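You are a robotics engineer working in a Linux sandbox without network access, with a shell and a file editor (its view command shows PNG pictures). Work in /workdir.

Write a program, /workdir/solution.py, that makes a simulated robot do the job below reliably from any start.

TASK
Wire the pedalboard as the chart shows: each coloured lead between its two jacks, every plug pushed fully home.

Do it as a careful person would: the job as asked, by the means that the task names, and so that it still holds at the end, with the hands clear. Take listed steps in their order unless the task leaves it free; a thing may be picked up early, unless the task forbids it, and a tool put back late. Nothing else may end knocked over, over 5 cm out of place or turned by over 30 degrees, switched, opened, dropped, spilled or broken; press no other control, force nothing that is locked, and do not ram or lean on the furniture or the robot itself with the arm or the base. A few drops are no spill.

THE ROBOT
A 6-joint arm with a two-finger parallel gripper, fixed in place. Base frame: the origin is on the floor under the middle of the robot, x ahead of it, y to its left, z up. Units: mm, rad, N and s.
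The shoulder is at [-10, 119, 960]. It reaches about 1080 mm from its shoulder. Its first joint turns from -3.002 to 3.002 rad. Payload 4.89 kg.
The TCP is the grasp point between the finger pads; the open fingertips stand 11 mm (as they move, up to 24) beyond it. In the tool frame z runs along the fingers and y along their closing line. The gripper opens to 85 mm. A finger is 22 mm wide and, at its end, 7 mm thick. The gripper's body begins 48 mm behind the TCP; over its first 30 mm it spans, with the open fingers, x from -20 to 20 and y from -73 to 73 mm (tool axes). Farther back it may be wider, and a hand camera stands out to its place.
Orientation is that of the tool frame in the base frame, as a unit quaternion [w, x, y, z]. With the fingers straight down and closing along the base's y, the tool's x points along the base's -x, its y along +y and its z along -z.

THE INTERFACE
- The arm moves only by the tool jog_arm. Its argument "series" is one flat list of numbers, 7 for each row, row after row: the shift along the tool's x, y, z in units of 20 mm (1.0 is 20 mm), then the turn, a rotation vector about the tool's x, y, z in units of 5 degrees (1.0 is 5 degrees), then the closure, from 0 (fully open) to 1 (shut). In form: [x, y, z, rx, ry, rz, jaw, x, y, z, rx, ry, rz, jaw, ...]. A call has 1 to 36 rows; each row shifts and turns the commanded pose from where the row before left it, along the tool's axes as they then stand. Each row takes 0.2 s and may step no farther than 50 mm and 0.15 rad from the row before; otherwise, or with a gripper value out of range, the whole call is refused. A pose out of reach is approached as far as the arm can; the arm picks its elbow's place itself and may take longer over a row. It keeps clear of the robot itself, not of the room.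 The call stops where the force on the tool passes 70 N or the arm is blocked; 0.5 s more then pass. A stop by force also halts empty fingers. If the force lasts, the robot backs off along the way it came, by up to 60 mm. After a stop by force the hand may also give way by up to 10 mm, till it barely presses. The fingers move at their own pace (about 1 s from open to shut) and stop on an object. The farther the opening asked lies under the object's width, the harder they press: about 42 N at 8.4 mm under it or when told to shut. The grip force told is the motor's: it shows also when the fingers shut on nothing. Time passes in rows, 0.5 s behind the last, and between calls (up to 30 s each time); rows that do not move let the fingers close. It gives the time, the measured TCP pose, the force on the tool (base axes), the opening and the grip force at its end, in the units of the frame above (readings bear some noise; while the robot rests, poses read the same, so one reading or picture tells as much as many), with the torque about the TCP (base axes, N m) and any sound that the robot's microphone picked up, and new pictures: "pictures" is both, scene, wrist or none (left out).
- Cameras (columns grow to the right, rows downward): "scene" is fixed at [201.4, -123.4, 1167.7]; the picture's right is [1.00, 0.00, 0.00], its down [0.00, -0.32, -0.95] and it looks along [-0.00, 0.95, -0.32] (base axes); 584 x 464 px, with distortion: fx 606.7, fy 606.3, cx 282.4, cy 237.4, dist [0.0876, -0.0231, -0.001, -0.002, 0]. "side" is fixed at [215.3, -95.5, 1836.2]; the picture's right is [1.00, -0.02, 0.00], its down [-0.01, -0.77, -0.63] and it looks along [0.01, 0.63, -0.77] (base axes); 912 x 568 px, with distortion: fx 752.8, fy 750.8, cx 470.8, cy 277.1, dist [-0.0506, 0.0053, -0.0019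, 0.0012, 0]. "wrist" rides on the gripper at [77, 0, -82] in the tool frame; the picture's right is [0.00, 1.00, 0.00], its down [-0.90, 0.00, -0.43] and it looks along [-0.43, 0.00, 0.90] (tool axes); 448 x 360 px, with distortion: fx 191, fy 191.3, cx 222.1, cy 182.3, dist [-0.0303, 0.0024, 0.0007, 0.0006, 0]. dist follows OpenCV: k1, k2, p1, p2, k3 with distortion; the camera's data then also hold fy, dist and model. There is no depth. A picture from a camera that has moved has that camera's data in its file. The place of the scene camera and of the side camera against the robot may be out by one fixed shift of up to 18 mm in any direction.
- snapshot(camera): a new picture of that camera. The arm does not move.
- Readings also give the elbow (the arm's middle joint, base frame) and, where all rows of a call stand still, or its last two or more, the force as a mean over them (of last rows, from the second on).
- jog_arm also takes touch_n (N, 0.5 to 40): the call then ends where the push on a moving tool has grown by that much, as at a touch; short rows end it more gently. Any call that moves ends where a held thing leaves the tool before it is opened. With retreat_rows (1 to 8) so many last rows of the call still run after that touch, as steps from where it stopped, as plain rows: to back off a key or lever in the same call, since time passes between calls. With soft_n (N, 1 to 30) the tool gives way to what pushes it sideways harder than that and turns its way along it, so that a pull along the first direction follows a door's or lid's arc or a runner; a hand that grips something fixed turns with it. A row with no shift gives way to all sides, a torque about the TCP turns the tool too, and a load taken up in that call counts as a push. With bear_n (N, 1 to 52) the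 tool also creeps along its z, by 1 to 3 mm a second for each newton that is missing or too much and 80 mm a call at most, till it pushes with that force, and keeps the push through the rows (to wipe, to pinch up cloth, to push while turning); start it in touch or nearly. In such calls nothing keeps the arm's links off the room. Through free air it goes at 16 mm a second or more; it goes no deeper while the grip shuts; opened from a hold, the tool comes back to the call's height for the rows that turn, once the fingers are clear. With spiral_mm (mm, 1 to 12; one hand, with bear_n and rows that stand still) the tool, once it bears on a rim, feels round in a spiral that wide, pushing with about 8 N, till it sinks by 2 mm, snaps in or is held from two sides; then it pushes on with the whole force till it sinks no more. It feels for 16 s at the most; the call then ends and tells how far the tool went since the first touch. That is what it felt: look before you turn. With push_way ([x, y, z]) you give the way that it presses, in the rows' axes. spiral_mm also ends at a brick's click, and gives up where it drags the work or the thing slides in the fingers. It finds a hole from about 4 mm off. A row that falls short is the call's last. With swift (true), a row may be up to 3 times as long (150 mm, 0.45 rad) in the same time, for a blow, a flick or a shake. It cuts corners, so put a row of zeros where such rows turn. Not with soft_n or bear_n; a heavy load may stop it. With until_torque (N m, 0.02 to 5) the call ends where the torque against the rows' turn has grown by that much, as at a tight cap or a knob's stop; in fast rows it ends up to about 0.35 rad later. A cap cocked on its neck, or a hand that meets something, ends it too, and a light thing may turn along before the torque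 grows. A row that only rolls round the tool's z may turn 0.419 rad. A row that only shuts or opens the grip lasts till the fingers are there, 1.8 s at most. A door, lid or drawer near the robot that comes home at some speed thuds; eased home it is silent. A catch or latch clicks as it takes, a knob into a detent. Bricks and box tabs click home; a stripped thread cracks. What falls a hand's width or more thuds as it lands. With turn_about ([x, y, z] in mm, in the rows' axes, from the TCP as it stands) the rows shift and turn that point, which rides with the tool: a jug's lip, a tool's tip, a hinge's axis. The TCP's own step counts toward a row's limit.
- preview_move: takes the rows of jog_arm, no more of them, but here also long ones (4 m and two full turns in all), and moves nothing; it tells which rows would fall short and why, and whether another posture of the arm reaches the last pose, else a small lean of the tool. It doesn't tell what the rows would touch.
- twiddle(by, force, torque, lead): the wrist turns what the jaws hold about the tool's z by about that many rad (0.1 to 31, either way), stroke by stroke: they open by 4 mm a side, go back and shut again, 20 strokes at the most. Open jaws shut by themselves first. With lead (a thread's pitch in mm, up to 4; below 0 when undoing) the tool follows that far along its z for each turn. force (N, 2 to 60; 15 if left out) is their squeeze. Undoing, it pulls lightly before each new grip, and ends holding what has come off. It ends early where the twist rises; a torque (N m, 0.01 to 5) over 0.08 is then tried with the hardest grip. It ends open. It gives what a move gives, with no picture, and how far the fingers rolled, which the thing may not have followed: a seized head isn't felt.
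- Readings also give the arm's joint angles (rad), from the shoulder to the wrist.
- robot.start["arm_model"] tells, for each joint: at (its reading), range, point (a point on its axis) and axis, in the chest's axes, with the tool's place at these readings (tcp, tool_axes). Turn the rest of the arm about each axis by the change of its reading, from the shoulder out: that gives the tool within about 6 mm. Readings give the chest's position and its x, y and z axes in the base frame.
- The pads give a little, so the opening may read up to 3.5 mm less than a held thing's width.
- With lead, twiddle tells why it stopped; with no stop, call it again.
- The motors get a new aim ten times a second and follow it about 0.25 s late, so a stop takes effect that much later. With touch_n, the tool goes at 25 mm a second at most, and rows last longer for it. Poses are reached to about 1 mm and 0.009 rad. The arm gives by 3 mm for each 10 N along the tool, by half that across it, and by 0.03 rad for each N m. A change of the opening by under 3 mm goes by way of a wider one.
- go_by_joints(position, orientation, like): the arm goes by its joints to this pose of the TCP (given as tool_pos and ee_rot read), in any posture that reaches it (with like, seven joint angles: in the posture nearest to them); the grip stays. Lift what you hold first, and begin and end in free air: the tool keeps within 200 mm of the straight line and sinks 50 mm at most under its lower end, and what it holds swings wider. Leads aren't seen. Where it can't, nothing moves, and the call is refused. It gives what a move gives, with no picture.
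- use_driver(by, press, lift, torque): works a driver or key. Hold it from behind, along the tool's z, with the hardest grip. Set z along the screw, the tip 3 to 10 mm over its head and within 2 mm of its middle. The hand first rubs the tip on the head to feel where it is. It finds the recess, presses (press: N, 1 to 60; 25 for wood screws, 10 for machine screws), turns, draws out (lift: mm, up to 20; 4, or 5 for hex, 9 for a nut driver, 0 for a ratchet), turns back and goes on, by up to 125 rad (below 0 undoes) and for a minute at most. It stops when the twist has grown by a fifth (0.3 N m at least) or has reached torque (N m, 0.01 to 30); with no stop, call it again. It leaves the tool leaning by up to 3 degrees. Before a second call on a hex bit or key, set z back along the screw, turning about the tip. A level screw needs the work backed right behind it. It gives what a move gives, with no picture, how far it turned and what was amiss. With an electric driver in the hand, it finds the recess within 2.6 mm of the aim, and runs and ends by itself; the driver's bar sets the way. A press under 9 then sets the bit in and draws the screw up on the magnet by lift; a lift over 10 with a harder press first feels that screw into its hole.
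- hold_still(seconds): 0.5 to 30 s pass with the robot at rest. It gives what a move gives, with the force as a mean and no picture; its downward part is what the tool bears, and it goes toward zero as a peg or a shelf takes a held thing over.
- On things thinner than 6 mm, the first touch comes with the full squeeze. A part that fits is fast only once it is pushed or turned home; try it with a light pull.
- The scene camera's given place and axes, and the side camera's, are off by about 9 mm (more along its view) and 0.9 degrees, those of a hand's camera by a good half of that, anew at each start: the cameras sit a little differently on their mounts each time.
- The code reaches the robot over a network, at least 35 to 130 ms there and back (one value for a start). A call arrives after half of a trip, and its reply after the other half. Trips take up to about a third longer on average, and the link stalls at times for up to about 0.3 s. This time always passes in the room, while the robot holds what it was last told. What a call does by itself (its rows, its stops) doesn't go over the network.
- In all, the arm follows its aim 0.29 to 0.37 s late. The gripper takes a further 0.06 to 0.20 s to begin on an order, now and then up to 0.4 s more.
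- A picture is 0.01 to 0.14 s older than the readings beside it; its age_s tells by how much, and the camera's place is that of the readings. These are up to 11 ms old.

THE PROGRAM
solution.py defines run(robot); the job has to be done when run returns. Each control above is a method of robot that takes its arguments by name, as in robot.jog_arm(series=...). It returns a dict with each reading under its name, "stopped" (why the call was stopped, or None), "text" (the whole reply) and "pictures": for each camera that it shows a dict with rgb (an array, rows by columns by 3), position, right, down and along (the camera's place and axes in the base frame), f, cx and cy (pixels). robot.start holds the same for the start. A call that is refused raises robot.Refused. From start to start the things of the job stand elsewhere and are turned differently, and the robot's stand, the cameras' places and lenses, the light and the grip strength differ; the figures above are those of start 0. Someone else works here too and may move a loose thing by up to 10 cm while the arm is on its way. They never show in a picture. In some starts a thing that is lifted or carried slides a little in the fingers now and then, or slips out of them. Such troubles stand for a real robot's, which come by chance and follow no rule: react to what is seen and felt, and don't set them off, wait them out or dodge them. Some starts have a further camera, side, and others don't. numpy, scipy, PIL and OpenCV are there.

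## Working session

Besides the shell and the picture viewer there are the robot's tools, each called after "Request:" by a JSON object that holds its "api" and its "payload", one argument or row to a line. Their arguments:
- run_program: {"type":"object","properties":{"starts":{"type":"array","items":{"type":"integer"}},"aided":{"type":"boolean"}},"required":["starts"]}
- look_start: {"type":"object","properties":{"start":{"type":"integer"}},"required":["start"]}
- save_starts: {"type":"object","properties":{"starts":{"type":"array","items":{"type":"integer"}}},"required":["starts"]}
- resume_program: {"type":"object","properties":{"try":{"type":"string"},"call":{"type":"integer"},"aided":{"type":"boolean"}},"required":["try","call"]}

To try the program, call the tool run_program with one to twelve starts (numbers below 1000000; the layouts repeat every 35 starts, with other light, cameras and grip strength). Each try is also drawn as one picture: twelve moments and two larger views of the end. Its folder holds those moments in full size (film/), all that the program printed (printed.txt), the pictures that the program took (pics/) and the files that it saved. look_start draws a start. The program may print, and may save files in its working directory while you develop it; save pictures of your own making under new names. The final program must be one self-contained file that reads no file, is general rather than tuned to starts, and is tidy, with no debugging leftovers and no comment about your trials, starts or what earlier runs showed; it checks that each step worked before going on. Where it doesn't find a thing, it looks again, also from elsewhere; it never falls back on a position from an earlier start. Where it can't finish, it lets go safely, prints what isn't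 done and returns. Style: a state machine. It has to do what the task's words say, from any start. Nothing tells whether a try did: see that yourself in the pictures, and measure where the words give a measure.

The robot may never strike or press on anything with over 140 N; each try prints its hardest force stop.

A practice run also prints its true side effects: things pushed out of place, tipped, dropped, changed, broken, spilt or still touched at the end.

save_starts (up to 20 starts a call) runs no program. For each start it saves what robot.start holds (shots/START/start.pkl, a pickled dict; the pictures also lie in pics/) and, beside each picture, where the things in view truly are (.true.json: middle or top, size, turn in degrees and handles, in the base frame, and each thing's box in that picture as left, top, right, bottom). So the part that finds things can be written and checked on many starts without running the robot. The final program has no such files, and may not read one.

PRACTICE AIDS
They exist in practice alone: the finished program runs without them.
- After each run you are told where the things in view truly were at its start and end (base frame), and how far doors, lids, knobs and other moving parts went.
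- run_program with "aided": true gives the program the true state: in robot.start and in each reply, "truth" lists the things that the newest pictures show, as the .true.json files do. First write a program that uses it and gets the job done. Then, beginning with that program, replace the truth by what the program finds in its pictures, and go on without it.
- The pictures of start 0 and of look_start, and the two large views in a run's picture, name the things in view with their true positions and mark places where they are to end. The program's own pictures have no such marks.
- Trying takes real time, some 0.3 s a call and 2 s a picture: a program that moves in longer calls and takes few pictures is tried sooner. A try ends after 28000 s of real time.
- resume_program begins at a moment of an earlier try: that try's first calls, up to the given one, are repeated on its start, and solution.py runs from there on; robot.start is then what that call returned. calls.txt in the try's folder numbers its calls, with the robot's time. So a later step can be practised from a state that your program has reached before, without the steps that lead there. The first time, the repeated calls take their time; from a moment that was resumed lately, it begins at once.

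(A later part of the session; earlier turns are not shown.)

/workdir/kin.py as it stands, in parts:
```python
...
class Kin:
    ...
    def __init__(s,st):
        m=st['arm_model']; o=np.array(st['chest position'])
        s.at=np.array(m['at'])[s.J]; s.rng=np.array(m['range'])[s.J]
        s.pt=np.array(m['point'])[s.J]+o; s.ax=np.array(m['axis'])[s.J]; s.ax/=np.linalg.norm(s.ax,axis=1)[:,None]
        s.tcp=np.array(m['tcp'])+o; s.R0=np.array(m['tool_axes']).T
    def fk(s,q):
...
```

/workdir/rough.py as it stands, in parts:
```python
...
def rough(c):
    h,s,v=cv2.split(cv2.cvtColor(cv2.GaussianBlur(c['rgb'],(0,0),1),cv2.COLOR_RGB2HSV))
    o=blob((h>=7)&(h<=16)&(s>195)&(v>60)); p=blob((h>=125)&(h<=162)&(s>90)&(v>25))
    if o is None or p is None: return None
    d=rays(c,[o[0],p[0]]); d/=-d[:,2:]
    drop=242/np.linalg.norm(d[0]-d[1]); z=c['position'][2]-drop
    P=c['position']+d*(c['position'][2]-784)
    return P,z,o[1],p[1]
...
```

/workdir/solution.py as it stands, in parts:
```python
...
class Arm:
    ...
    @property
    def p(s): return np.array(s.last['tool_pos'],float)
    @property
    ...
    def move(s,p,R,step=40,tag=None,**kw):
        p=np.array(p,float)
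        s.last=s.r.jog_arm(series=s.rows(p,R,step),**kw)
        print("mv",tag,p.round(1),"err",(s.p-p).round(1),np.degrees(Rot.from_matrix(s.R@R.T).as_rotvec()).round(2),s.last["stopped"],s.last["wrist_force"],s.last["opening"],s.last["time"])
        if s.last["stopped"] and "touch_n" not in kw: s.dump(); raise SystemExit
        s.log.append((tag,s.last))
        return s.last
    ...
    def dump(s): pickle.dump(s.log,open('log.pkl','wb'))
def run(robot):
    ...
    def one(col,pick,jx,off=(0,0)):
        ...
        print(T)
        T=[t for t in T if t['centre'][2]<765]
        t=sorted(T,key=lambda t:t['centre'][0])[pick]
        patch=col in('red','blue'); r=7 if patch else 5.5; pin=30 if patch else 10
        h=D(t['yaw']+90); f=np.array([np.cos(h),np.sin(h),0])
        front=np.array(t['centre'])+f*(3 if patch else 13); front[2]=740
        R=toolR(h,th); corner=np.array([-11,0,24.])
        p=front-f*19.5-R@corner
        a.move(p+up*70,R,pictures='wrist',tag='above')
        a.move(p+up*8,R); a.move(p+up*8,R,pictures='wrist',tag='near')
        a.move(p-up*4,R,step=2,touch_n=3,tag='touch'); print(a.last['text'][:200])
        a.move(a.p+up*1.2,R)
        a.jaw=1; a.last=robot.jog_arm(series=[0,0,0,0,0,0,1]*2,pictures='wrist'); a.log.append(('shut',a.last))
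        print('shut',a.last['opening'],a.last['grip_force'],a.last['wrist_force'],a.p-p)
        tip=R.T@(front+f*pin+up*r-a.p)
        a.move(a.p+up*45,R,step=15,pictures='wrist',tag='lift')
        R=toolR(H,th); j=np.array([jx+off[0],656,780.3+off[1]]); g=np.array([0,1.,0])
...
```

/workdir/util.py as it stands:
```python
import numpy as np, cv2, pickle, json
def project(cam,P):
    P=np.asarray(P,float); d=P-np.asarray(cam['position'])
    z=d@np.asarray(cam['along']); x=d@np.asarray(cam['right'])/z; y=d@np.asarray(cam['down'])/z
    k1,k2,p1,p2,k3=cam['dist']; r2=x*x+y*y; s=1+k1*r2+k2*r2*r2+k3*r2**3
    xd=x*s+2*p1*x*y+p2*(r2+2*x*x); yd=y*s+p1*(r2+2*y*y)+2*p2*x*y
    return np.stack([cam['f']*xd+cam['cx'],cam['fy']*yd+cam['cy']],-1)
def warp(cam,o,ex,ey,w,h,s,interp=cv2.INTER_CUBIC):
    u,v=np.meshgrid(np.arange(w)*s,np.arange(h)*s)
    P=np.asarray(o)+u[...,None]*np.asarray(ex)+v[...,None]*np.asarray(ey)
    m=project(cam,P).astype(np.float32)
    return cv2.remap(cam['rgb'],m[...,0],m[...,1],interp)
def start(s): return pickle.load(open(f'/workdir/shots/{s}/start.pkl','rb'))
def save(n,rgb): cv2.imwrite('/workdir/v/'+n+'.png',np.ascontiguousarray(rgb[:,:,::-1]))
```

```bash
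cd /workdir; mkdir -p src; cat > src/a_core.py <<'E'
"""Wires the pedalboard: every lead between the two jacks that the chart gives it.

Lengths are in mm, angles in rad, forces in N, places in the robot's base frame unless said otherwise.
"""
from dataclasses import dataclass, field, replace

import cv2
import numpy as np
from scipy.optimize import least_squares
from scipy.spatial.transform import Rotation

UP = np.array([0.0, 0.0, 1.0])
deg = np.radians


# ---------------------------------------------------------------------------------------------- the things

@dataclass(frozen=True)
class Make:
    """A kind of plug: a metal pin, a coloured handle and a black strain relief, in a row."""
    pin: float
    pin_radius: float
    radius: float
    ring: float                 # outer radius of the ring around a jack that takes it
    handle: float = 26.0
    relief: float = 10.0
    relief_radius: float = 3.2


PATCH = Make(pin=30.0, pin_radius=3.2, radius=7.0, ring=8.0)
POWER = Make(pin=10.0, pin_radius=2.75, radius=5.5, ring=5.7)

# Board frame: the origin is the jack POWER 2; x runs right along the row of jacks, y into the devices, z up.
JACKS = {
    "DRIVE IN": (-157.0, PATCH), "DRIVE 9V": (-121.0, POWER), "DRIVE OUT": (-85.0, PATCH),
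    "POWER 1": (-32.0, POWER), "POWER 2": (0.0, POWER), "POWER 3": (32.0, POWER),
    "ECHO IN": (85.0, PATCH), "ECHO 9V": (121.0, POWER), "ECHO OUT": (157.0, PATCH),
    "AMP IN": (226.0, PATCH), "AMP LINE": (282.0, PATCH),
}
CHART = {
    "yellow": ("DRIVE 9V", "POWER 1"),
    "white": ("POWER 3", "ECHO 9V"),
    "blue": ("ECHO OUT", "AMP IN"),
    "red": ("DRIVE OUT", "ECHO IN"),
}
MAKES = {colour: JACKS[ends[0]][1] for colour, ends in CHART.items()}
JACK_HEIGHT = 42.0                                  # over the table
PEDAL_MIDDLES = np.array([[-121.0, 42.0, 4.0], [121.0, 42.0, 4.0]])     # DRIVE (orange), ECHO (purple)


class Trouble(Exception):
    """The job cannot go on."""


# ---------------------------------------------------------------------------------------------- geometry

def turn(vector):
    return Rotation.from_rotvec(vector).as_matrix()


def level(heading):
    return np.array([np.cos(heading), np.sin(heading), 0.0])


def wrap(angle):
    return (angle + np.pi) % (2 * np.pi) - np.pi


@dataclass(frozen=True)
class Pose:
    """A pose of the TCP. The fingers point down, leaning by tilt toward the heading, with the camera
    behind them; then the hand is rolled about the heading."""
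    place: np.ndarray
    heading: float
    tilt: float = 0.0
    roll: float = 0.0

    @property
    def axes(self):
        ahead = level(self.heading)
        z = ahead * np.sin(self.tilt) - UP * np.cos(self.tilt)
        x = -ahead * np.cos(self.tilt) - UP * np.sin(self.tilt)
        return turn(ahead * self.roll) @ np.column_stack([x, np.cross(z, x), z])

    def shifted(self, by):
        return replace(self, place=self.place + by)

    def carrying(self, tool_point, to):
        """The same attitude, with a point of the tool frame at the given place."""
        return replace(self, place=to - self.axes @ tool_point)

    def toward(self, other, part):
        return Pose(*(a + (b - a) * part for a, b in zip(vars(self).values(), vars(other).values())))


@dataclass
class Board:
    origin: np.ndarray
    yaw: float

    @property
    def axes(self):
        return turn(UP * self.yaw)

    @property
    def heading(self):
        """The way in which the plugs go in."""
        return self.yaw + np.pi / 2

    @property
    def table(self):
        return self.origin[2] - JACK_HEIGHT

    def to_base(self, points):
        return self.origin + np.asarray(points, float) @ self.axes.T

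    def from_base(self, points):
        return (np.asarray(points, float) - self.origin) @ self.axes

    def jack(self, name):
        return self.to_base([JACKS[name][0], 0.0, 0.0])


class View:
    """A picture with its camera. The mount (shift, then turn, in the camera's axes) corrects its given pose."""

    def __init__(self, picture, mount=np.zeros(6)):
        self.picture = picture
        self.rgb = np.asarray(picture["rgb"])
        given = np.column_stack([picture["right"], picture["down"], picture["along"]])
        self.place = np.asarray(picture["position"], float) + given @ mount[:3]
        self.axes = given @ turn(mount[3:])
        self.lens = np.array([[picture["f"], 0, picture["cx"]],
                              [0, picture.get("fy", picture["f"]), picture["cy"]], [0, 0, 1]])
        self.dist = np.array(picture.get("dist", np.zeros(5)), float)

    def project(self, points):
        seen = (np.asarray(points, float) - self.place) @ self.axes
        depth = np.maximum(seen[..., 2], 1.0)
        x, y = np.clip(seen[..., 0] / depth, -2, 2), np.clip(seen[..., 1] / depth, -2, 2)
        k1, k2, p1, p2, k3 = self.dist
        r2 = x * x + y * y
        scale = 1 + r2 * (k1 + r2 * (k2 + r2 * k3))
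        x, y = (x * scale + 2 * p1 * x * y + p2 * (r2 + 2 * x * x),
                y * scale + 2 * p2 * x * y + p1 * (r2 + 2 * y * y))
        return np.stack([x, y], -1) * np.diag(self.lens)[:2] + self.lens[:2, 2]

    def rays(self, pixels):
        flat = cv2.undistortPoints(np.float64(pixels).reshape(-1, 1, 2), self.lens, self.dist).reshape(-1, 2)
        return np.column_stack([flat, np.ones(len(flat))]) @ self.axes.T

    def sample(self, image, points, outside=0.0, smooth=cv2.INTER_LINEAR):
        """The image's values at a grid (rows by columns by 3) of points in space."""
        at = self.project(points).astype(np.float32)
        return cv2.remap(image, at[..., 0], at[..., 1], smooth, borderValue=(outside,) * 4)


def grid(centre, across, along, half_across, half_along, step):
    """Points of a plane; columns run across and rows along."""
    a, b = np.meshgrid(np.arange(-round(half_across / step), round(half_across / step) + 1) * step,
                       np.arange(-round(half_along / step), round(half_along / step) + 1) * step)
    return centre + a[..., None] * across + b[..., None] * along


# ---------------------------------------------------------------------------------------------- the arm

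class Kinematics:
    """Tells which poses the arm reaches in the posture that it starts in."""

    def __init__(self, start):
        model, chest = start["arm_model"], np.array(start["chest position"])
        used = [i for i, axis in enumerate(model["axis"]) if np.any(axis)]
        self.zero = np.array(model["at"])[used]
        self.limits = np.array(model["range"])[used]
        self.points = np.array(model["point"])[used] + chest
        self.spins = np.array(model["axis"])[used]
        self.spins /= np.linalg.norm(self.spins, axis=1, keepdims=True)
        self.tcp = np.array(model["tcp"]) + chest
        self.tool = np.array(model["tool_axes"]).T
        self.heading = np.arctan2(-self.tool[1, 0], -self.tool[0, 0])

    def bearing(self, place):
        return np.arctan2(place[1] - self.points[0, 1], place[0] - self.points[0, 0])

    def forward(self, joints):
        axes, shift, points, spins = np.eye(3), np.zeros(3), [], []
        for point, spin, step in zip(self.points, self.spins, turn(self.spins * (joints - self.zero)[:, None])):
            points.append(axes @ point + shift)
            spins.append(axes @ spin)
            shift, axes = shift + axes @ (point - step @ point), axes @ step
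        return axes @ self.tcp + shift, axes @ self.tool, np.array(points), np.array(spins)

    def solve(self, pose):
        swing = wrap(self.bearing(pose.place) - self.bearing(self.tcp))
        joints = self.zero + [swing, 0.4, -0.2, 0.2, 0, swing - (pose.heading - self.heading)]
        goal = pose.axes
        for _ in range(30):
            place, axes, points, spins = self.forward(joints)
            miss = np.r_[pose.place - place, 300 * Rotation.from_matrix(goal @ axes.T).as_rotvec()]
            if np.linalg.norm(miss) < 0.2:
                return joints, points
            slopes = np.vstack([np.cross(spins, place - points).T, 300 * spins.T])
            step = slopes.T @ np.linalg.solve(slopes @ slopes.T + 25 * np.eye(6), miss)
            joints = joints + step * min(1.0, 0.4 / np.abs(step).max())
            joints[2] = max(joints[2], 0.1)
        return None, None

    def reaches(self, pose, table):
        """True if the pose leaves room to the joints' ends, a bent elbow and the wrist well over the table."""
        joints, points = self.solve(pose)
        return (joints is not None and joints[2] > 0.33 and abs(np.sin(joints[4])) > 0.25
                and np.all(joints > self.limits[:, 0] + 0.08) and np.all(joints < self.limits[:, 1] - 0.08)
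                and points[3:, 2].min() > table + 90)


class Hand:
    """Moves the gripper by poses of the base frame, and takes its pictures."""
    FULL_OPENING = 85.0

    def __init__(self, robot):
        self.robot = robot
        self.reply = robot.start
        self.mount = np.zeros(6)
        self.closure = 0.0
        self.aim, self.aim_axes = self.place, self.axes
        self.pose = Pose(self.place, np.arctan2(-self.axes[1, 0], -self.axes[0, 0]))
        self.sounds = ""

    @property
    def place(self):
        return np.array(self.reply["tool_pos"], float)

    @property
    def axes(self):
        w, x, y, z = self.reply["ee_rot"]
        return Rotation.from_quat([x, y, z, w]).as_matrix()

    @property
    def force(self):
        return np.array(self.reply["wrist_force"], float)

    @property
    def opening(self):
        return self.reply["opening"]

    def follow(self, waypoints, **options):
        """Runs through (place, axes) waypoints, one to a row. False if a touch or a block ended it."""
        for first in range(0, len(waypoints), 36):
            series = []
            for place, axes in waypoints[first:first + 36]:
                spin = Rotation.from_matrix(self.aim_axes.T @ axes).as_rotvec()
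                series += [*(self.aim_axes.T @ (place - self.aim) / 20), *(spin / deg(5)), self.closure]
                self.aim, self.aim_axes = place, axes
            self.reply = self.robot.jog_arm(series=[round(float(x), 6) for x in series], **options)
            self.sounds += " ".join(line for line in self.reply["text"].splitlines() if "heard" in line)
            if self.reply["stopped"] or "now the measured one" in self.reply["text"]:
                self.aim, self.aim_axes = self.place, self.axes
                self.pose = replace(self.pose, place=self.place)
                return False
        return True

    def go(self, goal, step=35.0, rest=0, **options):
        """A straight move, of step mm a row at the most, with so many rows of rest at its end."""
        start = replace(self.pose, place=self.aim)
        swing = abs(goal.heading - start.heading) + abs(goal.tilt - start.tilt) + abs(goal.roll - start.roll)
        rows = int(max(1, np.ceil(np.linalg.norm(goal.place - start.place) / step), np.ceil(swing / 0.12)))
        poses = [start.toward(goal, (i + 1) / rows) for i in range(rows)] + [goal] * rest
        self.pose = goal
        if self.follow([(pose.place, pose.axes) for pose in poses], **options):
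            return True
        self.pose = replace(min([start] + poses, key=lambda pose: np.abs(pose.axes - self.axes).sum()),
                            place=self.place)
        return False

    def shift(self, by, step=35.0, rest=0, **options):
        """A straight move without a turn."""
        rows = int(max(1, np.ceil(np.linalg.norm(by) / step)))
        places = [self.aim + by * min(1, (i + 1) / rows) for i in range(rows + rest)]
        self.pose = self.pose.shifted(by)
        return self.follow([(place, self.aim_axes) for place in places], **options)

    def grip(self, opening):
        self.closure = float(np.clip(1 - opening / self.FULL_OPENING, 0, 1))
        self.follow([(self.aim, self.aim_axes)] * 3)

    def look(self):
        return View(self.robot.snapshot(camera="wrist")["pictures"]["wrist"], self.mount)


E
cat > src/b_board.py <<'E'
# ---------------------------------------------------------------------------------------------- finding the board

def largest_blob(mask):
    """The middle of the mask's largest patch, or None."""
    mask = cv2.morphologyEx(mask.astype(np.uint8), cv2.MORPH_OPEN, np.ones((3, 3)))
    mask = cv2.morphologyEx(mask, cv2.MORPH_CLOSE, np.ones((5, 5)))
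    outlines = cv2.findContours(mask, cv2.RETR_EXTERNAL, cv2.CHAIN_APPROX_SIMPLE)[0]
    if not outlines:
        return None
    moments = cv2.moments(cv2.convexHull(max(outlines, key=cv2.contourArea)))
    return np.array([moments["m10"], moments["m01"]]) / moments["m00"] if moments["m00"] > 250 else None


def sight_board(view):
    """The board's rough pose, from the orange and the purple pedal, which stand level at a known distance."""
    hue, saturation, value = cv2.split(cv2.cvtColor(cv2.GaussianBlur(view.rgb, (0, 0), 1), cv2.COLOR_RGB2HSV))
    pixels = [largest_blob((hue >= 7) & (hue <= 16) & (saturation > 195) & (value > 60)),
              largest_blob((hue >= 125) & (hue <= 162) & (saturation > 90) & (value > 25))]
    if pixels[0] is None or pixels[1] is None:
        return None
    rays = view.rays(pixels)
    if rays[:, 2].max() > -0.1:
        return None
    rays /= -rays[:, 2:]
    span = rays[1] - rays[0]
    pedals = view.place + rays * np.ptp(PEDAL_MIDDLES[:, 0]) / np.linalg.norm(span)
    yaw = np.arctan2(span[1], span[0])
    return Board(pedals.mean(0) - turn(UP * yaw) @ PEDAL_MIDDLES.mean(0), yaw)


def ring_scores(view, board, make, middle, half_width, half_height, step):
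    """How much each point of a stretch of the devices' front looks like a jack: a dark hole in a pale ring."""
    reach = make.ring - 0.7
    spot = np.linalg.norm(grid(np.zeros(3), np.eye(3)[0], np.eye(3)[1], reach, reach, step), axis=-1)
    pattern = np.clip((spot - make.pin_radius - 0.3) / 1.6 + 0.5, 0, 1).astype(np.float32)
    inside = (spot <= reach).astype(np.float32)
    pattern = (pattern - np.average(pattern, weights=inside)) * inside
    pale = view.rgb.min(axis=2).astype(np.float32)
    rim = len(spot) // 2 * step
    front = view.sample(pale, grid(board.to_base(middle), board.axes[:, 0], UP, half_width + rim,
                                   half_height + rim, step), smooth=cv2.INTER_CUBIC)
    match, total, squares = (cv2.matchTemplate(image, kernel, cv2.TM_CCORR) for image, kernel in
                             ((front, pattern), (front, inside), (front * front, inside)))
    spread = np.maximum(squares - total * total / inside.sum(), 0) + 9 * inside.sum()
    return match / np.sqrt(spread * (pattern ** 2).sum())


def align_board(view, board):
    """Searches near a rough pose of the board for the one in which the row of jacks fits the picture."""
    best, found = 0.0, None
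    for swing in deg(np.arange(-6, 6.1, 2)):
        for depth in np.arange(-30, 31, 6.0):
            trial = Board(board.to_base([0, depth, 0]), board.yaw + swing)
            scores = {make: np.maximum(ring_scores(view, trial, make, [60, 0, 0], 270, 45, 1.0), 0) ** 2
                      for make in (PATCH, POWER)}
            scores = {make: cv2.dilate(score, np.ones((3, 3))) for make, score in scores.items()}
            total = sum(scores[make][:, round(x) + 170:round(x) + 251] for x, make in JACKS.values())
            row, column = np.unravel_index(total.argmax(), total.shape)
            if total.max() > best:
                best, found = total.max(), Board(trial.to_base([column - 40, 0, row - 45]), trial.yaw)
    return found if best > 3.0 else None


def find_jacks(view, board, slack):
    """The pixel of each jack that shows plainly within slack mm of where it is expected."""
    step, found = 0.25, {}
    for name, (x, make) in JACKS.items():
        scores = ring_scores(view, board, make, [x, 0, 0], slack, slack, step)
        row, column = np.unravel_index(scores.argmax(), scores.shape)
        if scores.max() < 0.8 or min(row, column) == 0 or max(row, column) == len(scores) - 1:
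            continue
        offset = [(i + (line[0] - line[2]) / (2 * (line[0] - 2 * line[1] + line[2]))) * step - slack
                  for i, line in ((column, scores[row, column - 1:column + 2]), (row, scores[row - 1:row + 2, column]))]
        found[name] = view.project(board.to_base([x + offset[0], 0, offset[1]]))
    return found


def calibrate(sightings, board, mount):
    """Fits the board's pose and the camera's mount to (picture, jack pixels) pairs. Gives both, and the
    usual misfit in pixels."""
    def misfits(x):
        trial = Board(x[:3], x[3])
        return np.concatenate([(View(picture, x[4:]).project([trial.jack(name) for name in jacks])
                                - list(jacks.values())).ravel() for picture, jacks in sightings if jacks])

    def residuals(x):
        return np.r_[misfits(x) / 0.25, x[4:7] / 6.0, x[7:] / deg(0.7)]

    x = least_squares(residuals, np.r_[board.origin, board.yaw, mount], loss="soft_l1",
                      x_scale=[1, 1, 1, 0.005, 1, 1, 1, 0.005, 0.005, 0.005]).x
    return Board(x[:3], x[3]), x[4:], np.median(np.abs(misfits(x)))


E
cat > src/dev.py <<'E'


# ------------------------------------------------------------------ development wrapper
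import pickle as _pickle, time as _time, traceback as _tb
class _Rec:
    def __init__(s, robot):
        s._r = robot; s.start = robot.start; s.Refused = robot.Refused; s.log = [('start', {}, robot.start, None)]; s.tag = None
    def __getattr__(s, name):
        f = getattr(s._r, name)
        def g(**kw):
            r = f(**kw); s.log.append((name, kw, r, s.tag)); return r
        return g
_run = run
def run(robot):
    rec = _Rec(robot)
    try: _run(rec)
    except Exception: print(_tb.format_exc())
    _pickle.dump(rec.log, open('log.pkl', 'wb'))
E
cat > src/x1.py <<'E'
STATIONS=[(0,-75,85,0,30),(-110,-60,55,0,32),(30,-55,45,0,38),(150,-70,60,0,35),(120,-90,55,-30,35),(-20,-80,55,35,35),(0,-90,110,0,0),
          (40,-130,70,-150,-42),(120,-130,40,-180,-45),(-70,-135,45,-180,-45),(20,-140,60,-205,-42),(30,-150,70,-180,-25)]
def survey(robot):
    hand=Hand(robot); kin=Kinematics(robot.start)
    board=sight_board(View(robot.start['pictures']['scene']))
    print('scene',board)
    z=max(hand.place[2],board.origin[2]+230)
    p=board.to_base([0,-110,0]);p[2]=z
    hand.go(Pose(p,board.heading,deg(10)),rest=2)
    v=hand.look(); board=sight_board(v); print('wrist',board)
    S=[]
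    for i,(x,y,z,h,t) in enumerate(STATIONS):
        pose=Pose(board.to_base([x,y,z]),board.heading+deg(h),deg(t))
        if not kin.reaches(pose,board.table): print('skip',i); continue
        hand.go(pose,rest=2); v=hand.look()
        if not S: board=align_board(v,board); print('aligned',board)
        j=find_jacks(v,board,7.0); S.append((v.picture,j))
        board,hand.mount,mis=calibrate(S,board,hand.mount)
        print(i,len(j),board.origin.round(2),np.degrees(board.yaw).round(2),hand.mount[:3].round(2),np.degrees(hand.mount[3:]).round(2),round(mis,2),(hand.place-pose.place).round(1))
    return hand,kin,board
def run(robot):
    hand,kin,board=survey(robot)
    th=deg(28)
    def over():
        robot.tag='over'
        hand.closure=0
        hand.go(Pose(board.to_base([40,-130,130]),board.heading,deg(5)),rest=2); hand.look()
    over()
    for col in CHART:
      for k in (0,1):
        T=[t for t in robot.snapshot(camera='scene')['truth'] if t['name']==col+' plug' and t['centre'][2]<770]
        if not T: print('none',col);continue
        t=min(T,key=lambda t:board.from_base(t['centre'])[0]); m=MAKES[col]
        h=board.heading+wrap(2*(deg(t['yaw']+90)-board.heading))/2; f=level(h)
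        print(col,k,board.from_base(t['centre']).round(),np.degrees(h-board.heading).round(),t['tilt'],t['centre'][2])
        front=np.array(t['centre'])+f*(3 if m is PATCH else 13); front[2]=board.table
        g=Pose(front,h,th).carrying(np.array([11,0,24.]),front-f*21.5+UP*0.7)
        if not kin.reaches(g,board.table): print('unreachable');continue
        robot.tag='above';hand.closure=1-(2*m.radius+11)/85
        hand.go(g.shifted(UP*70-f*20),rest=2); hand.look()
        robot.tag='near';hand.go(g.shifted(UP*18),rest=2); hand.look()
        robot.tag='down';ok=hand.go(g,step=2,touch_n=3,rest=1); hand.look(); print(' down',ok,(hand.place-g.place).round(1))
        robot.tag='shut';hand.grip(0); hand.look(); print(' shut',hand.opening,hand.reply['grip_force'],hand.force)
        tip=hand.axes.T@(front+f*m.pin+UP*m.radius-hand.place); tip[1]=0
        robot.tag='lift';hand.shift(UP*55,step=15,rest=2); hand.look()
        d=level(board.heading); j=board.jack(CHART[col][k])
        for roll in (0,-10,-20):
            P=Pose(j,board.heading,th,deg(roll)).carrying(tip,j)
            if kin.reaches(P.shifted(d*m.pin),board.table): break
        robot.tag='pre';hand.go(P.shifted(UP*15-d*20),step=20); hand.go(P.shifted(-d*4),step=10,rest=2); hand.look()
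        for _ in range(4):
            e=board.axes.T@(j-hand.place-hand.axes@tip); e[1]=0; print('  err',e.round(1))
            if np.abs(e).max()<0.4: break
            hand.shift(board.axes@e)
        robot.tag='in';hand.sounds=''
        ok=hand.shift(d*(m.pin+8),step=1.2,touch_n=14); 
        print(' in',ok,board.axes.T@(hand.place+hand.axes@tip-j),hand.force,hand.sounds); hand.look()
        robot.tag='off';hand.grip(2*m.radius+9)
        hand.shift(UP*50-d*20,step=15)
        over()
E
cat src/a_core.py src/b_board.py src/x1.py src/dev.py > solution.py; python3 - <<'E'
import pickle,time,numpy as np
from solution import *
L=pickle.load(open('runs/004_start5/log.pkl','rb'))
for i in (0,13,29,33):
    v=View(L[i][1]['pictures']['wrist']); b=sight_board(v); print(b)
    if i>20:
        t=time.time(); b=align_board(v,Board(np.array([550,670,770.]),.05)); print(b,time.time()-t, b and len(find_jacks(v,b,7.)))
E
```

```text
Board(origin=array([541.21020619, 664.51295019, 787.35009571]), yaw=np.float64(0.030709025556440207))
Board(origin=array([538.64099364, 656.69814658, 795.5005565 ]), yaw=np.float64(0.015956490150238326))
Board(origin=array([546.74533221, 624.24247665, 777.99226767]), yaw=np.float64(0.11177237095855702))
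Board(origin=array([533.90156141, 651.765917  , 780.        ]), yaw=np.float64(0.015093414960113412)) 1.4084272384643555 7
Board(origin=array([539.0861176 , 625.15885999, 778.1612532 ]), yaw=np.float64(0.1263654848199785))
Board(origin=array([533.90156141, 651.765917  , 780.        ]), yaw=np.float64(0.015093414960113412)) 1.378364086151123 11
```

Request:
{"api": "run_program", "payload": {
  "starts": [5,0],
  "aided": true
}}

```text
start 5: the program ran to its end; ended at 263 s after 202 calls; force stops 0; side effects: none; picture: runs/006_start5/film.png
truly, at the start (base frame, mm): red patch lead middle [412.0, 457.0, 745.0]; red plug middle [349.0, 541.0, 747.0], turned 20.0 degrees; red plug middle [406.0, 559.0, 747.0], turned 19.0 degrees; blue patch lead middle [784.0, 413.0, 743.0]; blue plug middle [716.0, 492.0, 747.0], turned 24.0 degrees; blue plug middle [771.0, 516.0, 747.0], turned 24.0 degrees; yellow power lead middle [482.0, 445.0, 745.0]; yellow plug middle [470.0, 534.0, 745.0], turned -13.0 degrees; yellow plug middle [522.0, 531.0, 745.0], turned -7.0 degrees; white power lead middle [579.0, 413.0, 743.0]; white plug middle [586.0, 506.0, 745.0], turned -23.0 degrees; white plug middle [641.0, 483.0, 745.0], turned -23.0 degrees; brown mailer right front ear middle [108.0, 467.0, 741.0], turned to -0.0 degrees (shut 90.0, open 0.0); brown mailer right outer wall middle [123.0, 551.0, 741.0], turned to -0.0 degrees (shut 90.0, open 0.0); brown mailer right wall top middle [160.0, 551.0, 741.0], turned to -0.0 degrees (shut 90.0, open 0.0); brown mailer right inner wall middle [196.0, 551.0, 741.0], turned to -0.0 degrees (shut 90.0, open 0.0)
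truly, at the end (base frame, mm): red patch lead middle [519.0, 559.0, 767.0]; red plug middle [451.0, 643.0, 782.0], turned 1.0 degrees; red plug middle [635.0, 583.0, 747.0], turned 101.0 degrees; blue patch lead middle [728.0, 547.0, 767.0]; blue plug middle [693.0, 643.0, 782.0], turned 1.0 degrees; blue plug middle [762.0, 645.0, 782.0], turned 1.0 degrees; yellow power lead middle [468.0, 560.0, 762.0]; yellow plug middle [415.0, 643.0, 782.0], turned 1.0 degrees; yellow plug middle [504.0, 643.0, 782.0], turned 0.0 degrees; white power lead middle [607.0, 559.0, 762.0]; white plug middle [568.0, 643.0, 782.0], turned 1.0 degrees; white plug middle [657.0, 643.0, 782.0], turned 0.0 degrees; tuner box middle [250.0, 666.0, 748.0], turned 5.0 degrees; wiring chart middle [582.0, 930.0, 873.0], turned 1.0 degrees; brown mailer right inner wall middle [196.0, 551.0, 741.0], turned to -0.0 degrees (shut 90.0, open 0.0); plectrum tin middle [235.0, 751.0, 748.0], turned -7.0 degrees
truly, parts that move: brown mailer right front ear turns from 90 (shut) to 0 (open) degrees: -0 at the start, -0 to -0 on the way, -0 at the end; brown mailer right outer wall turns from 90 (shut) to 0 (open) degrees: -0 at the start, -0 to -0 on the way, -0 at the end; brown mailer right wall top turns from 90 (shut) to 0 (open) degrees: -0 at the start, -0 to -0 on the way, -0 at the end; brown mailer right inner wall turns from 90 (shut) to 0 (open) degrees: -0 at the start, -0 to -0 on the way, -0 at the end
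0.6]
5 7 [536.17 656.38 780.09] 0.14 [-3.59  3.79  6.01] [0.34 0.18 0.07] 0.07 [ 0.1 -0.3 -0.4]
6 8 [536.32 656.4  781.38] 0.08 [-3.47  5.01  5.36] [0.37 0.11 0.09] 0.07 [-0.7  0.3  0. ]
7 9 [537.   656.52 781.71] 0.02 [-4.    5.32  5.26] [0.37 0.07 0.12] 0.08 [-0.3 -0.1  0.1]
8 9 [536.93 656.57 781.53] -0.01 [-3.86  5.2   5.33] [0.37 0.04 0.13] 0.11 [-0.8 -0.2 -0.8]
9 8 [536.92 656.58 781.54] -0.01 [-3.83  5.25  5.32] [0.38 0.04 0.14] 0.1 [1.4 0.7 0.6]
10 10 [536.92 656.57 781.56] -0.01 [-3.84  5.36  5.28] [0.41 0.04 0.14] 0.09 [ 0.6 -1.2 -0.5]
11 10 [536.91 656.53 781.63] -0.02 [-3.82  5.53  5.2 ] [0.45 0.04 0.14] 0.08 [0.7 0.6 0.2]
yellow 0 [ -67. -123.  -37.] -13.0 90 745.0
 down False [ 0.3  0.9 -0.2]
 shut 10.9 31.9 [0.  0.2 0.8]
  err [-0.7  0.  -0.2]
  err [ 0.3  0.  -0.1]
 in False [-0.96171862  9.19292616 -0.41118062] [-0.2 -0.4  1. ] heard: snap
yellow 1 [ 10. -90. -36.] -41.0 90 746.0
 down False [ 1.3  1.  -0.1]
 shut 10.5 31.9 [0.7 0.2 0.8]
  err [0.6 0.  0.4]
  err [ 0.   0.  -0.7]
  err [-0.1  0.   0.4]
 in False [-0.52245707  9.38568626 -0.77861538] [-2.2 -3.3  1.1] heard: snap
white 0 [  49. -151.  -37.] -23.0 90 745.0
 down True [ 1.4  1.3 -0.3]
 shut 10.6 32.1 [-0.5 -0.1  1. ]
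  err [-0.5  0.   0.5]
  err [-0.5  0.   0.5]
  err [-0.3  0.  -0.5]
  err [-0.3  0.  -0.4]
 in False [-0.50019375  9.10990439 -0.61530801] [-1.2 -2.3 -0.3] heard: snap
white 1 [ 132. -160.  -36.] -77.0 90 746.0
 down False [ 1.6  0.5 -0.3]
 shut 10.7 31.6 [ 0.5 -0.4  0. ]
  err [0.1 0.  1.1]
  err [-0.  0.  0.]
 in False [-0.72262931  8.58992273  0.54476034] [-2.1 -2.5  0.4] heard: snap
blue 0 [ 179. -164.  -35.] 24.0 90 747.0
 down True [0.6 0.5 1.1]
 shut 14.2 31.7 [ 0.4 -0.4 -0.2]
  err [ 0.2  0.  -0.2]
 in False [-0.17753963 19.86534533 -0.64411463] [-0.6  0.2 -0.7] 
blue 1 [ 262. -119.  -35.] -53.0 90 747.0
 down True [ 1.9  1.1 -0.4]
 shut 14.1 31.5 [ 0.7 -1.4  2.6]
  err [-1.9  0.   0.7]
  err [-0.1  0.  -0.6]
  err [0.1 0.  0.8]
  err [ 0.2  0.  -0.4]
 in False [-0.55842079 21.00034855 -0.24573538] [-1.   3.2  0.1] 
red 0 [-214. -106.  -35.] 46.0 90 747.0
 down True [ 1.6 -2.3  2.4]
 shut 13.6 31.4 [ 0.8 -0.3  0.1]
  err [-0.5  0.  -2.4]
  err [ 0.   0.  -0.4]
 in False [-0.20288822 19.5581891  -1.33589439] [-1.3 -0.9  2.5] 
red 1 [-176.  -52.  -35.] 45.0 84 747.0
 down False [ 0.2  1.  -0.3]
 shut 13.6 31.9 [-0.4 -0.4  1.8]
  err [0.3 0.  1.3]
  err [ 0.6  0.  -1. ]
  err [-0.1  0.   0.2]
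 in False [ 0.65139269 -0.11696187  0.10023934] [-2.  -1.1  1.6]

start 0: the program ran to its end; ended at 287 s after 211 calls; force stops 0; side effects: none; picture: runs/006_start0/film.png
truly, at the start (base frame, mm): red patch lead middle [125.0, 492.0, 743.0]; red plug middle [48.0, 561.0, 747.0], turned 31.0 degrees; red plug middle [100.0, 592.0, 747.0], turned 31.0 degrees; blue patch lead middle [427.0, 811.0, 743.0]; blue plug middle [328.0, 842.0, 747.0], turned 55.0 degrees; blue plug middle [363.0, 892.0, 747.0], turned 55.0 degrees; yellow power lead middle [214.0, 639.0, 743.0]; yellow plug middle [131.0, 681.0, 745.0], turned 44.0 degrees; yellow plug middle [174.0, 723.0, 745.0], turned 44.0 degrees; white power lead middle [306.0, 762.0, 743.0]; white plug middle [217.0, 790.0, 745.0], turned 54.0 degrees; white plug middle [252.0, 838.0, 745.0], turned 54.0 degrees
truly, at the end (base frame, mm): red patch lead middle [124.0, 603.0, 757.0]; red plug middle [40.0, 668.0, 782.0], turned 44.0 degrees; red plug middle [65.0, 667.0, 747.0], turned 64.0 degrees; blue patch lead middle [299.0, 800.0, 769.0]; blue plug middle [205.0, 846.0, 782.0], turned 45.0 degrees; blue plug middle [255.0, 893.0, 782.0], turned 45.0 degrees; yellow power lead middle [108.0, 613.0, 769.0]; yellow plug middle [16.0, 642.0, 782.0], turned 45.0 degrees; yellow plug middle [79.0, 705.0, 782.0], turned 46.0 degrees; white power lead middle [216.0, 720.0, 770.0]; white plug middle [124.0, 750.0, 782.0], turned 45.0 degrees; white plug middle [187.0, 813.0, 782.0], turned 44.0 degrees; tuner box middle [-117.0, 542.0, 748.0], turned 50.0 degrees; wiring chart middle [-127.0, 902.0, 873.0], turned 52.0 degrees; brown mailer right inner wall middle [-74.0, 422.0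, 741.0], turned to -0.0 degrees (shut 90.0, open 0.0); plectrum tin middle [-188.0, 591.0, 748.0], turned 38.0 degrees
truly, parts that move: brown mailer right inner wall turns from 90 (shut) to 0 (open) degrees: -0 at the start, -0 to -0 on the way, -0 at the end; brown mailer right wall top turns from 90 (shut) to 0 (open) degrees: -0 at the start, -0 to -0 on the way, -0 at the end; brown mailer right outer wall turns from 90 (shut) to 0 (open) degrees: -0 at the start, -0 to -0 on the way, -0 at the end
-3.59  2.33] [ 0.38 -0.33  0.39] 0.08 [-0.5 -1.  -0.5]
7 9 [ 92.13 736.17 781.97] 44.96 [ 5.61 -3.69  2.38] [ 0.41 -0.35  0.4 ] 0.08 [ 0.4 -0.6 -0.3]
8 9 [ 92.11 736.17 781.97] 44.96 [ 5.72 -3.58  2.36] [ 0.44 -0.37  0.41] 0.08 [-0.4 -1.5 -0.6]
9 9 [ 92.09 736.15 781.89] 44.98 [ 5.74 -3.7   2.43] [ 0.42 -0.36  0.39] 0.08 [-2.4 -1.   2.1]
10 10 [ 92.05 736.18 781.85] 44.99 [ 5.76 -3.82  2.48] [ 0.39 -0.37  0.39] 0.09 [0.9 0.4 1. ]
11 10 [ 92.09 736.13 781.93] 44.98 [ 5.81 -3.66  2.39] [ 0.43 -0.38  0.39] 0.08 [ 0.1 -1.  -0.2]
yellow 0 [-11. -67. -37.] -1.0 90 745.0
 down True [-0.6 -1.  -0.3]
 shut 10.9 41.6 [ 0.1 -0.7  0.3]
  err [1.8 0.  0.8]
  err [-0.7  0.  -0.1]
  err [ 0.3  0.  -0.2]
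 in True [ 0.23925067 10.40832162  0.03368638] [  8.2 -10.3   1.9] heard: snap
yellow 1 [ 34. -69. -36.] -49.0 90 746.0
 down True [-1.8 -0.4 -0.6]
 shut 10.8 41.7 [ 0.6 -0.7  3.2]
  err [ 0.8  0.  -0.8]
  err [0.6 0.  0.3]
  err [0.6 0.  0.2]
  err [-0.7  0.   0.3]
 in False [ 0.54378762 10.28131575 -0.63355597] [-0.8 -0.4 -0.9] heard: snap
white 0 [126. -50. -37.] 9.0 90 745.0
 down True [-1.7  0.3  0.1]
 shut 10.9 41.8 [ 1.2  0.5 -0.3]
  err [0.4 0.  0.7]
  err [ 0.4  0.  -0.2]
  err [-1.   0.   0.8]
  err [ 0.4  0.  -0.2]
 in True [ 0.43639653 10.88750238 -0.28855342] [ 8.5 -9.4 -2.1] heard: snap
white 1 [171. -49. -36.] -36.0 90 746.0
 down True [-2.2  0.7 -0.7]
 shut 10.8 42.4 [0.3 0.3 3.2]
  err [-0.6  0.   0.8]
  err [-0.4  0.  -0.1]
 in False [ 0.20452081 10.71583253 -0.21593121] [ 1.4 -1.4  0. ] heard: snap
blue 0 [242. -92. -35.] 10.0 90 747.0
 down True [-1.6  1.3 -0.6]
 shut 13.9 41.7 [-0.5  0.   3.7]
  err [0.6 0.  0.6]
  err [-0.2  0.  -0.5]
  err [-0.2  0.   0.9]
  err [-0.3  0.  -0.1]
 in True [ 0.31609497 30.62716057 -0.42454366] [ 7.5 -8.8 -0.4] heard: snap
blue 1 [304. -78. -35.] -48.0 90 747.0
 down False [-2.1  1.1 -0.7]
 shut 14.1 41.8 [ 0.4 -0.1  0.1]
  err [0.  0.  0.5]
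  err [0.  0.  0.4]
 in True [ 0.53770728 28.8829527  -0.08906821] [ 5.5 -7.   1.9] 
red 0 [-155.  -93.  -35.] -14.0 90 747.0
 down True [-0.9 -0.5 -0.6]
 shut 13.8 42.2 [-0.9  0.6  0.6]
  err [-0.7  0.   1.6]
  err [ 0.6  0.  -0.6]
  err [ 0.6  0.  -0.5]
  err [-0.7  0.   0.6]
 in False [ 0.80538804 22.60233706 -0.8318752 ] [-2.5  3.6  0.9] 
red 1 [-68. -30. -35.] 19.0 90 747.0
 down False [ 4.4  0.8 21.1]
 shut 0.2 34.2 [0.1 0.3 0.6]
  err [0.5 0.  0.1]
  err [0.5 0.  0. ]
  err [0.5 0.  0. ]
  err [-1.   0.   0.3]
 in True [-1.01183722 33.18096455 -1.22900659] [ 0.  -0.4 -0.8]
```

```bash
cd /workdir; python3 - <<'E'
from util import *
from solution import *
for s in (5,0):
    L=pickle.load(open(f'runs/006_start{s}/log.pkl','rb'))
    A=[];b=[];last=None
    for n,kw,r,t in L:
        if 'tool_pos' in r: last=r
        if n=='snapshot' and 'wrist' in r['pictures']:
            w,x,y,z=last['ee_rot'];R=Rotation.from_quat([x,y,z,w]).as_matrix()
            A.append(np.c_[R,np.eye(3)]);b.append(np.array(r['pictures']['wrist']['position'])-last['tool_pos'])
    A=np.vstack(A);b=np.concatenate(b);x=np.linalg.lstsq(A,b)[0];print(x.round(2),np.std(A@x-b))
ims=[]
for s in (5,0):
    L=pickle.load(open(f'runs/006_start{s}/log.pkl','rb'))
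    o=[r['pictures']['wrist']['rgb'][::-1,::-1][60:] for n,kw,r,t in L if t=='over' and n=='snapshot' and 'wrist' in r['pictures']]
    o=[o[i] for i in (0,1,2,3,4,5,7,8)]
    ims+=[np.hstack(o[:4]),np.hstack(o[4:])]
save('a',np.vstack(ims))
E
```

```text
[ 7.696e+01  1.000e-02 -8.159e+01  8.200e-01  7.600e-01 -3.500e-01] 0.18753982089173182
[ 7.693e+01  4.000e-02 -8.163e+01  1.100e-01 -7.800e-01 -3.200e-01] 0.17522080932581832
```

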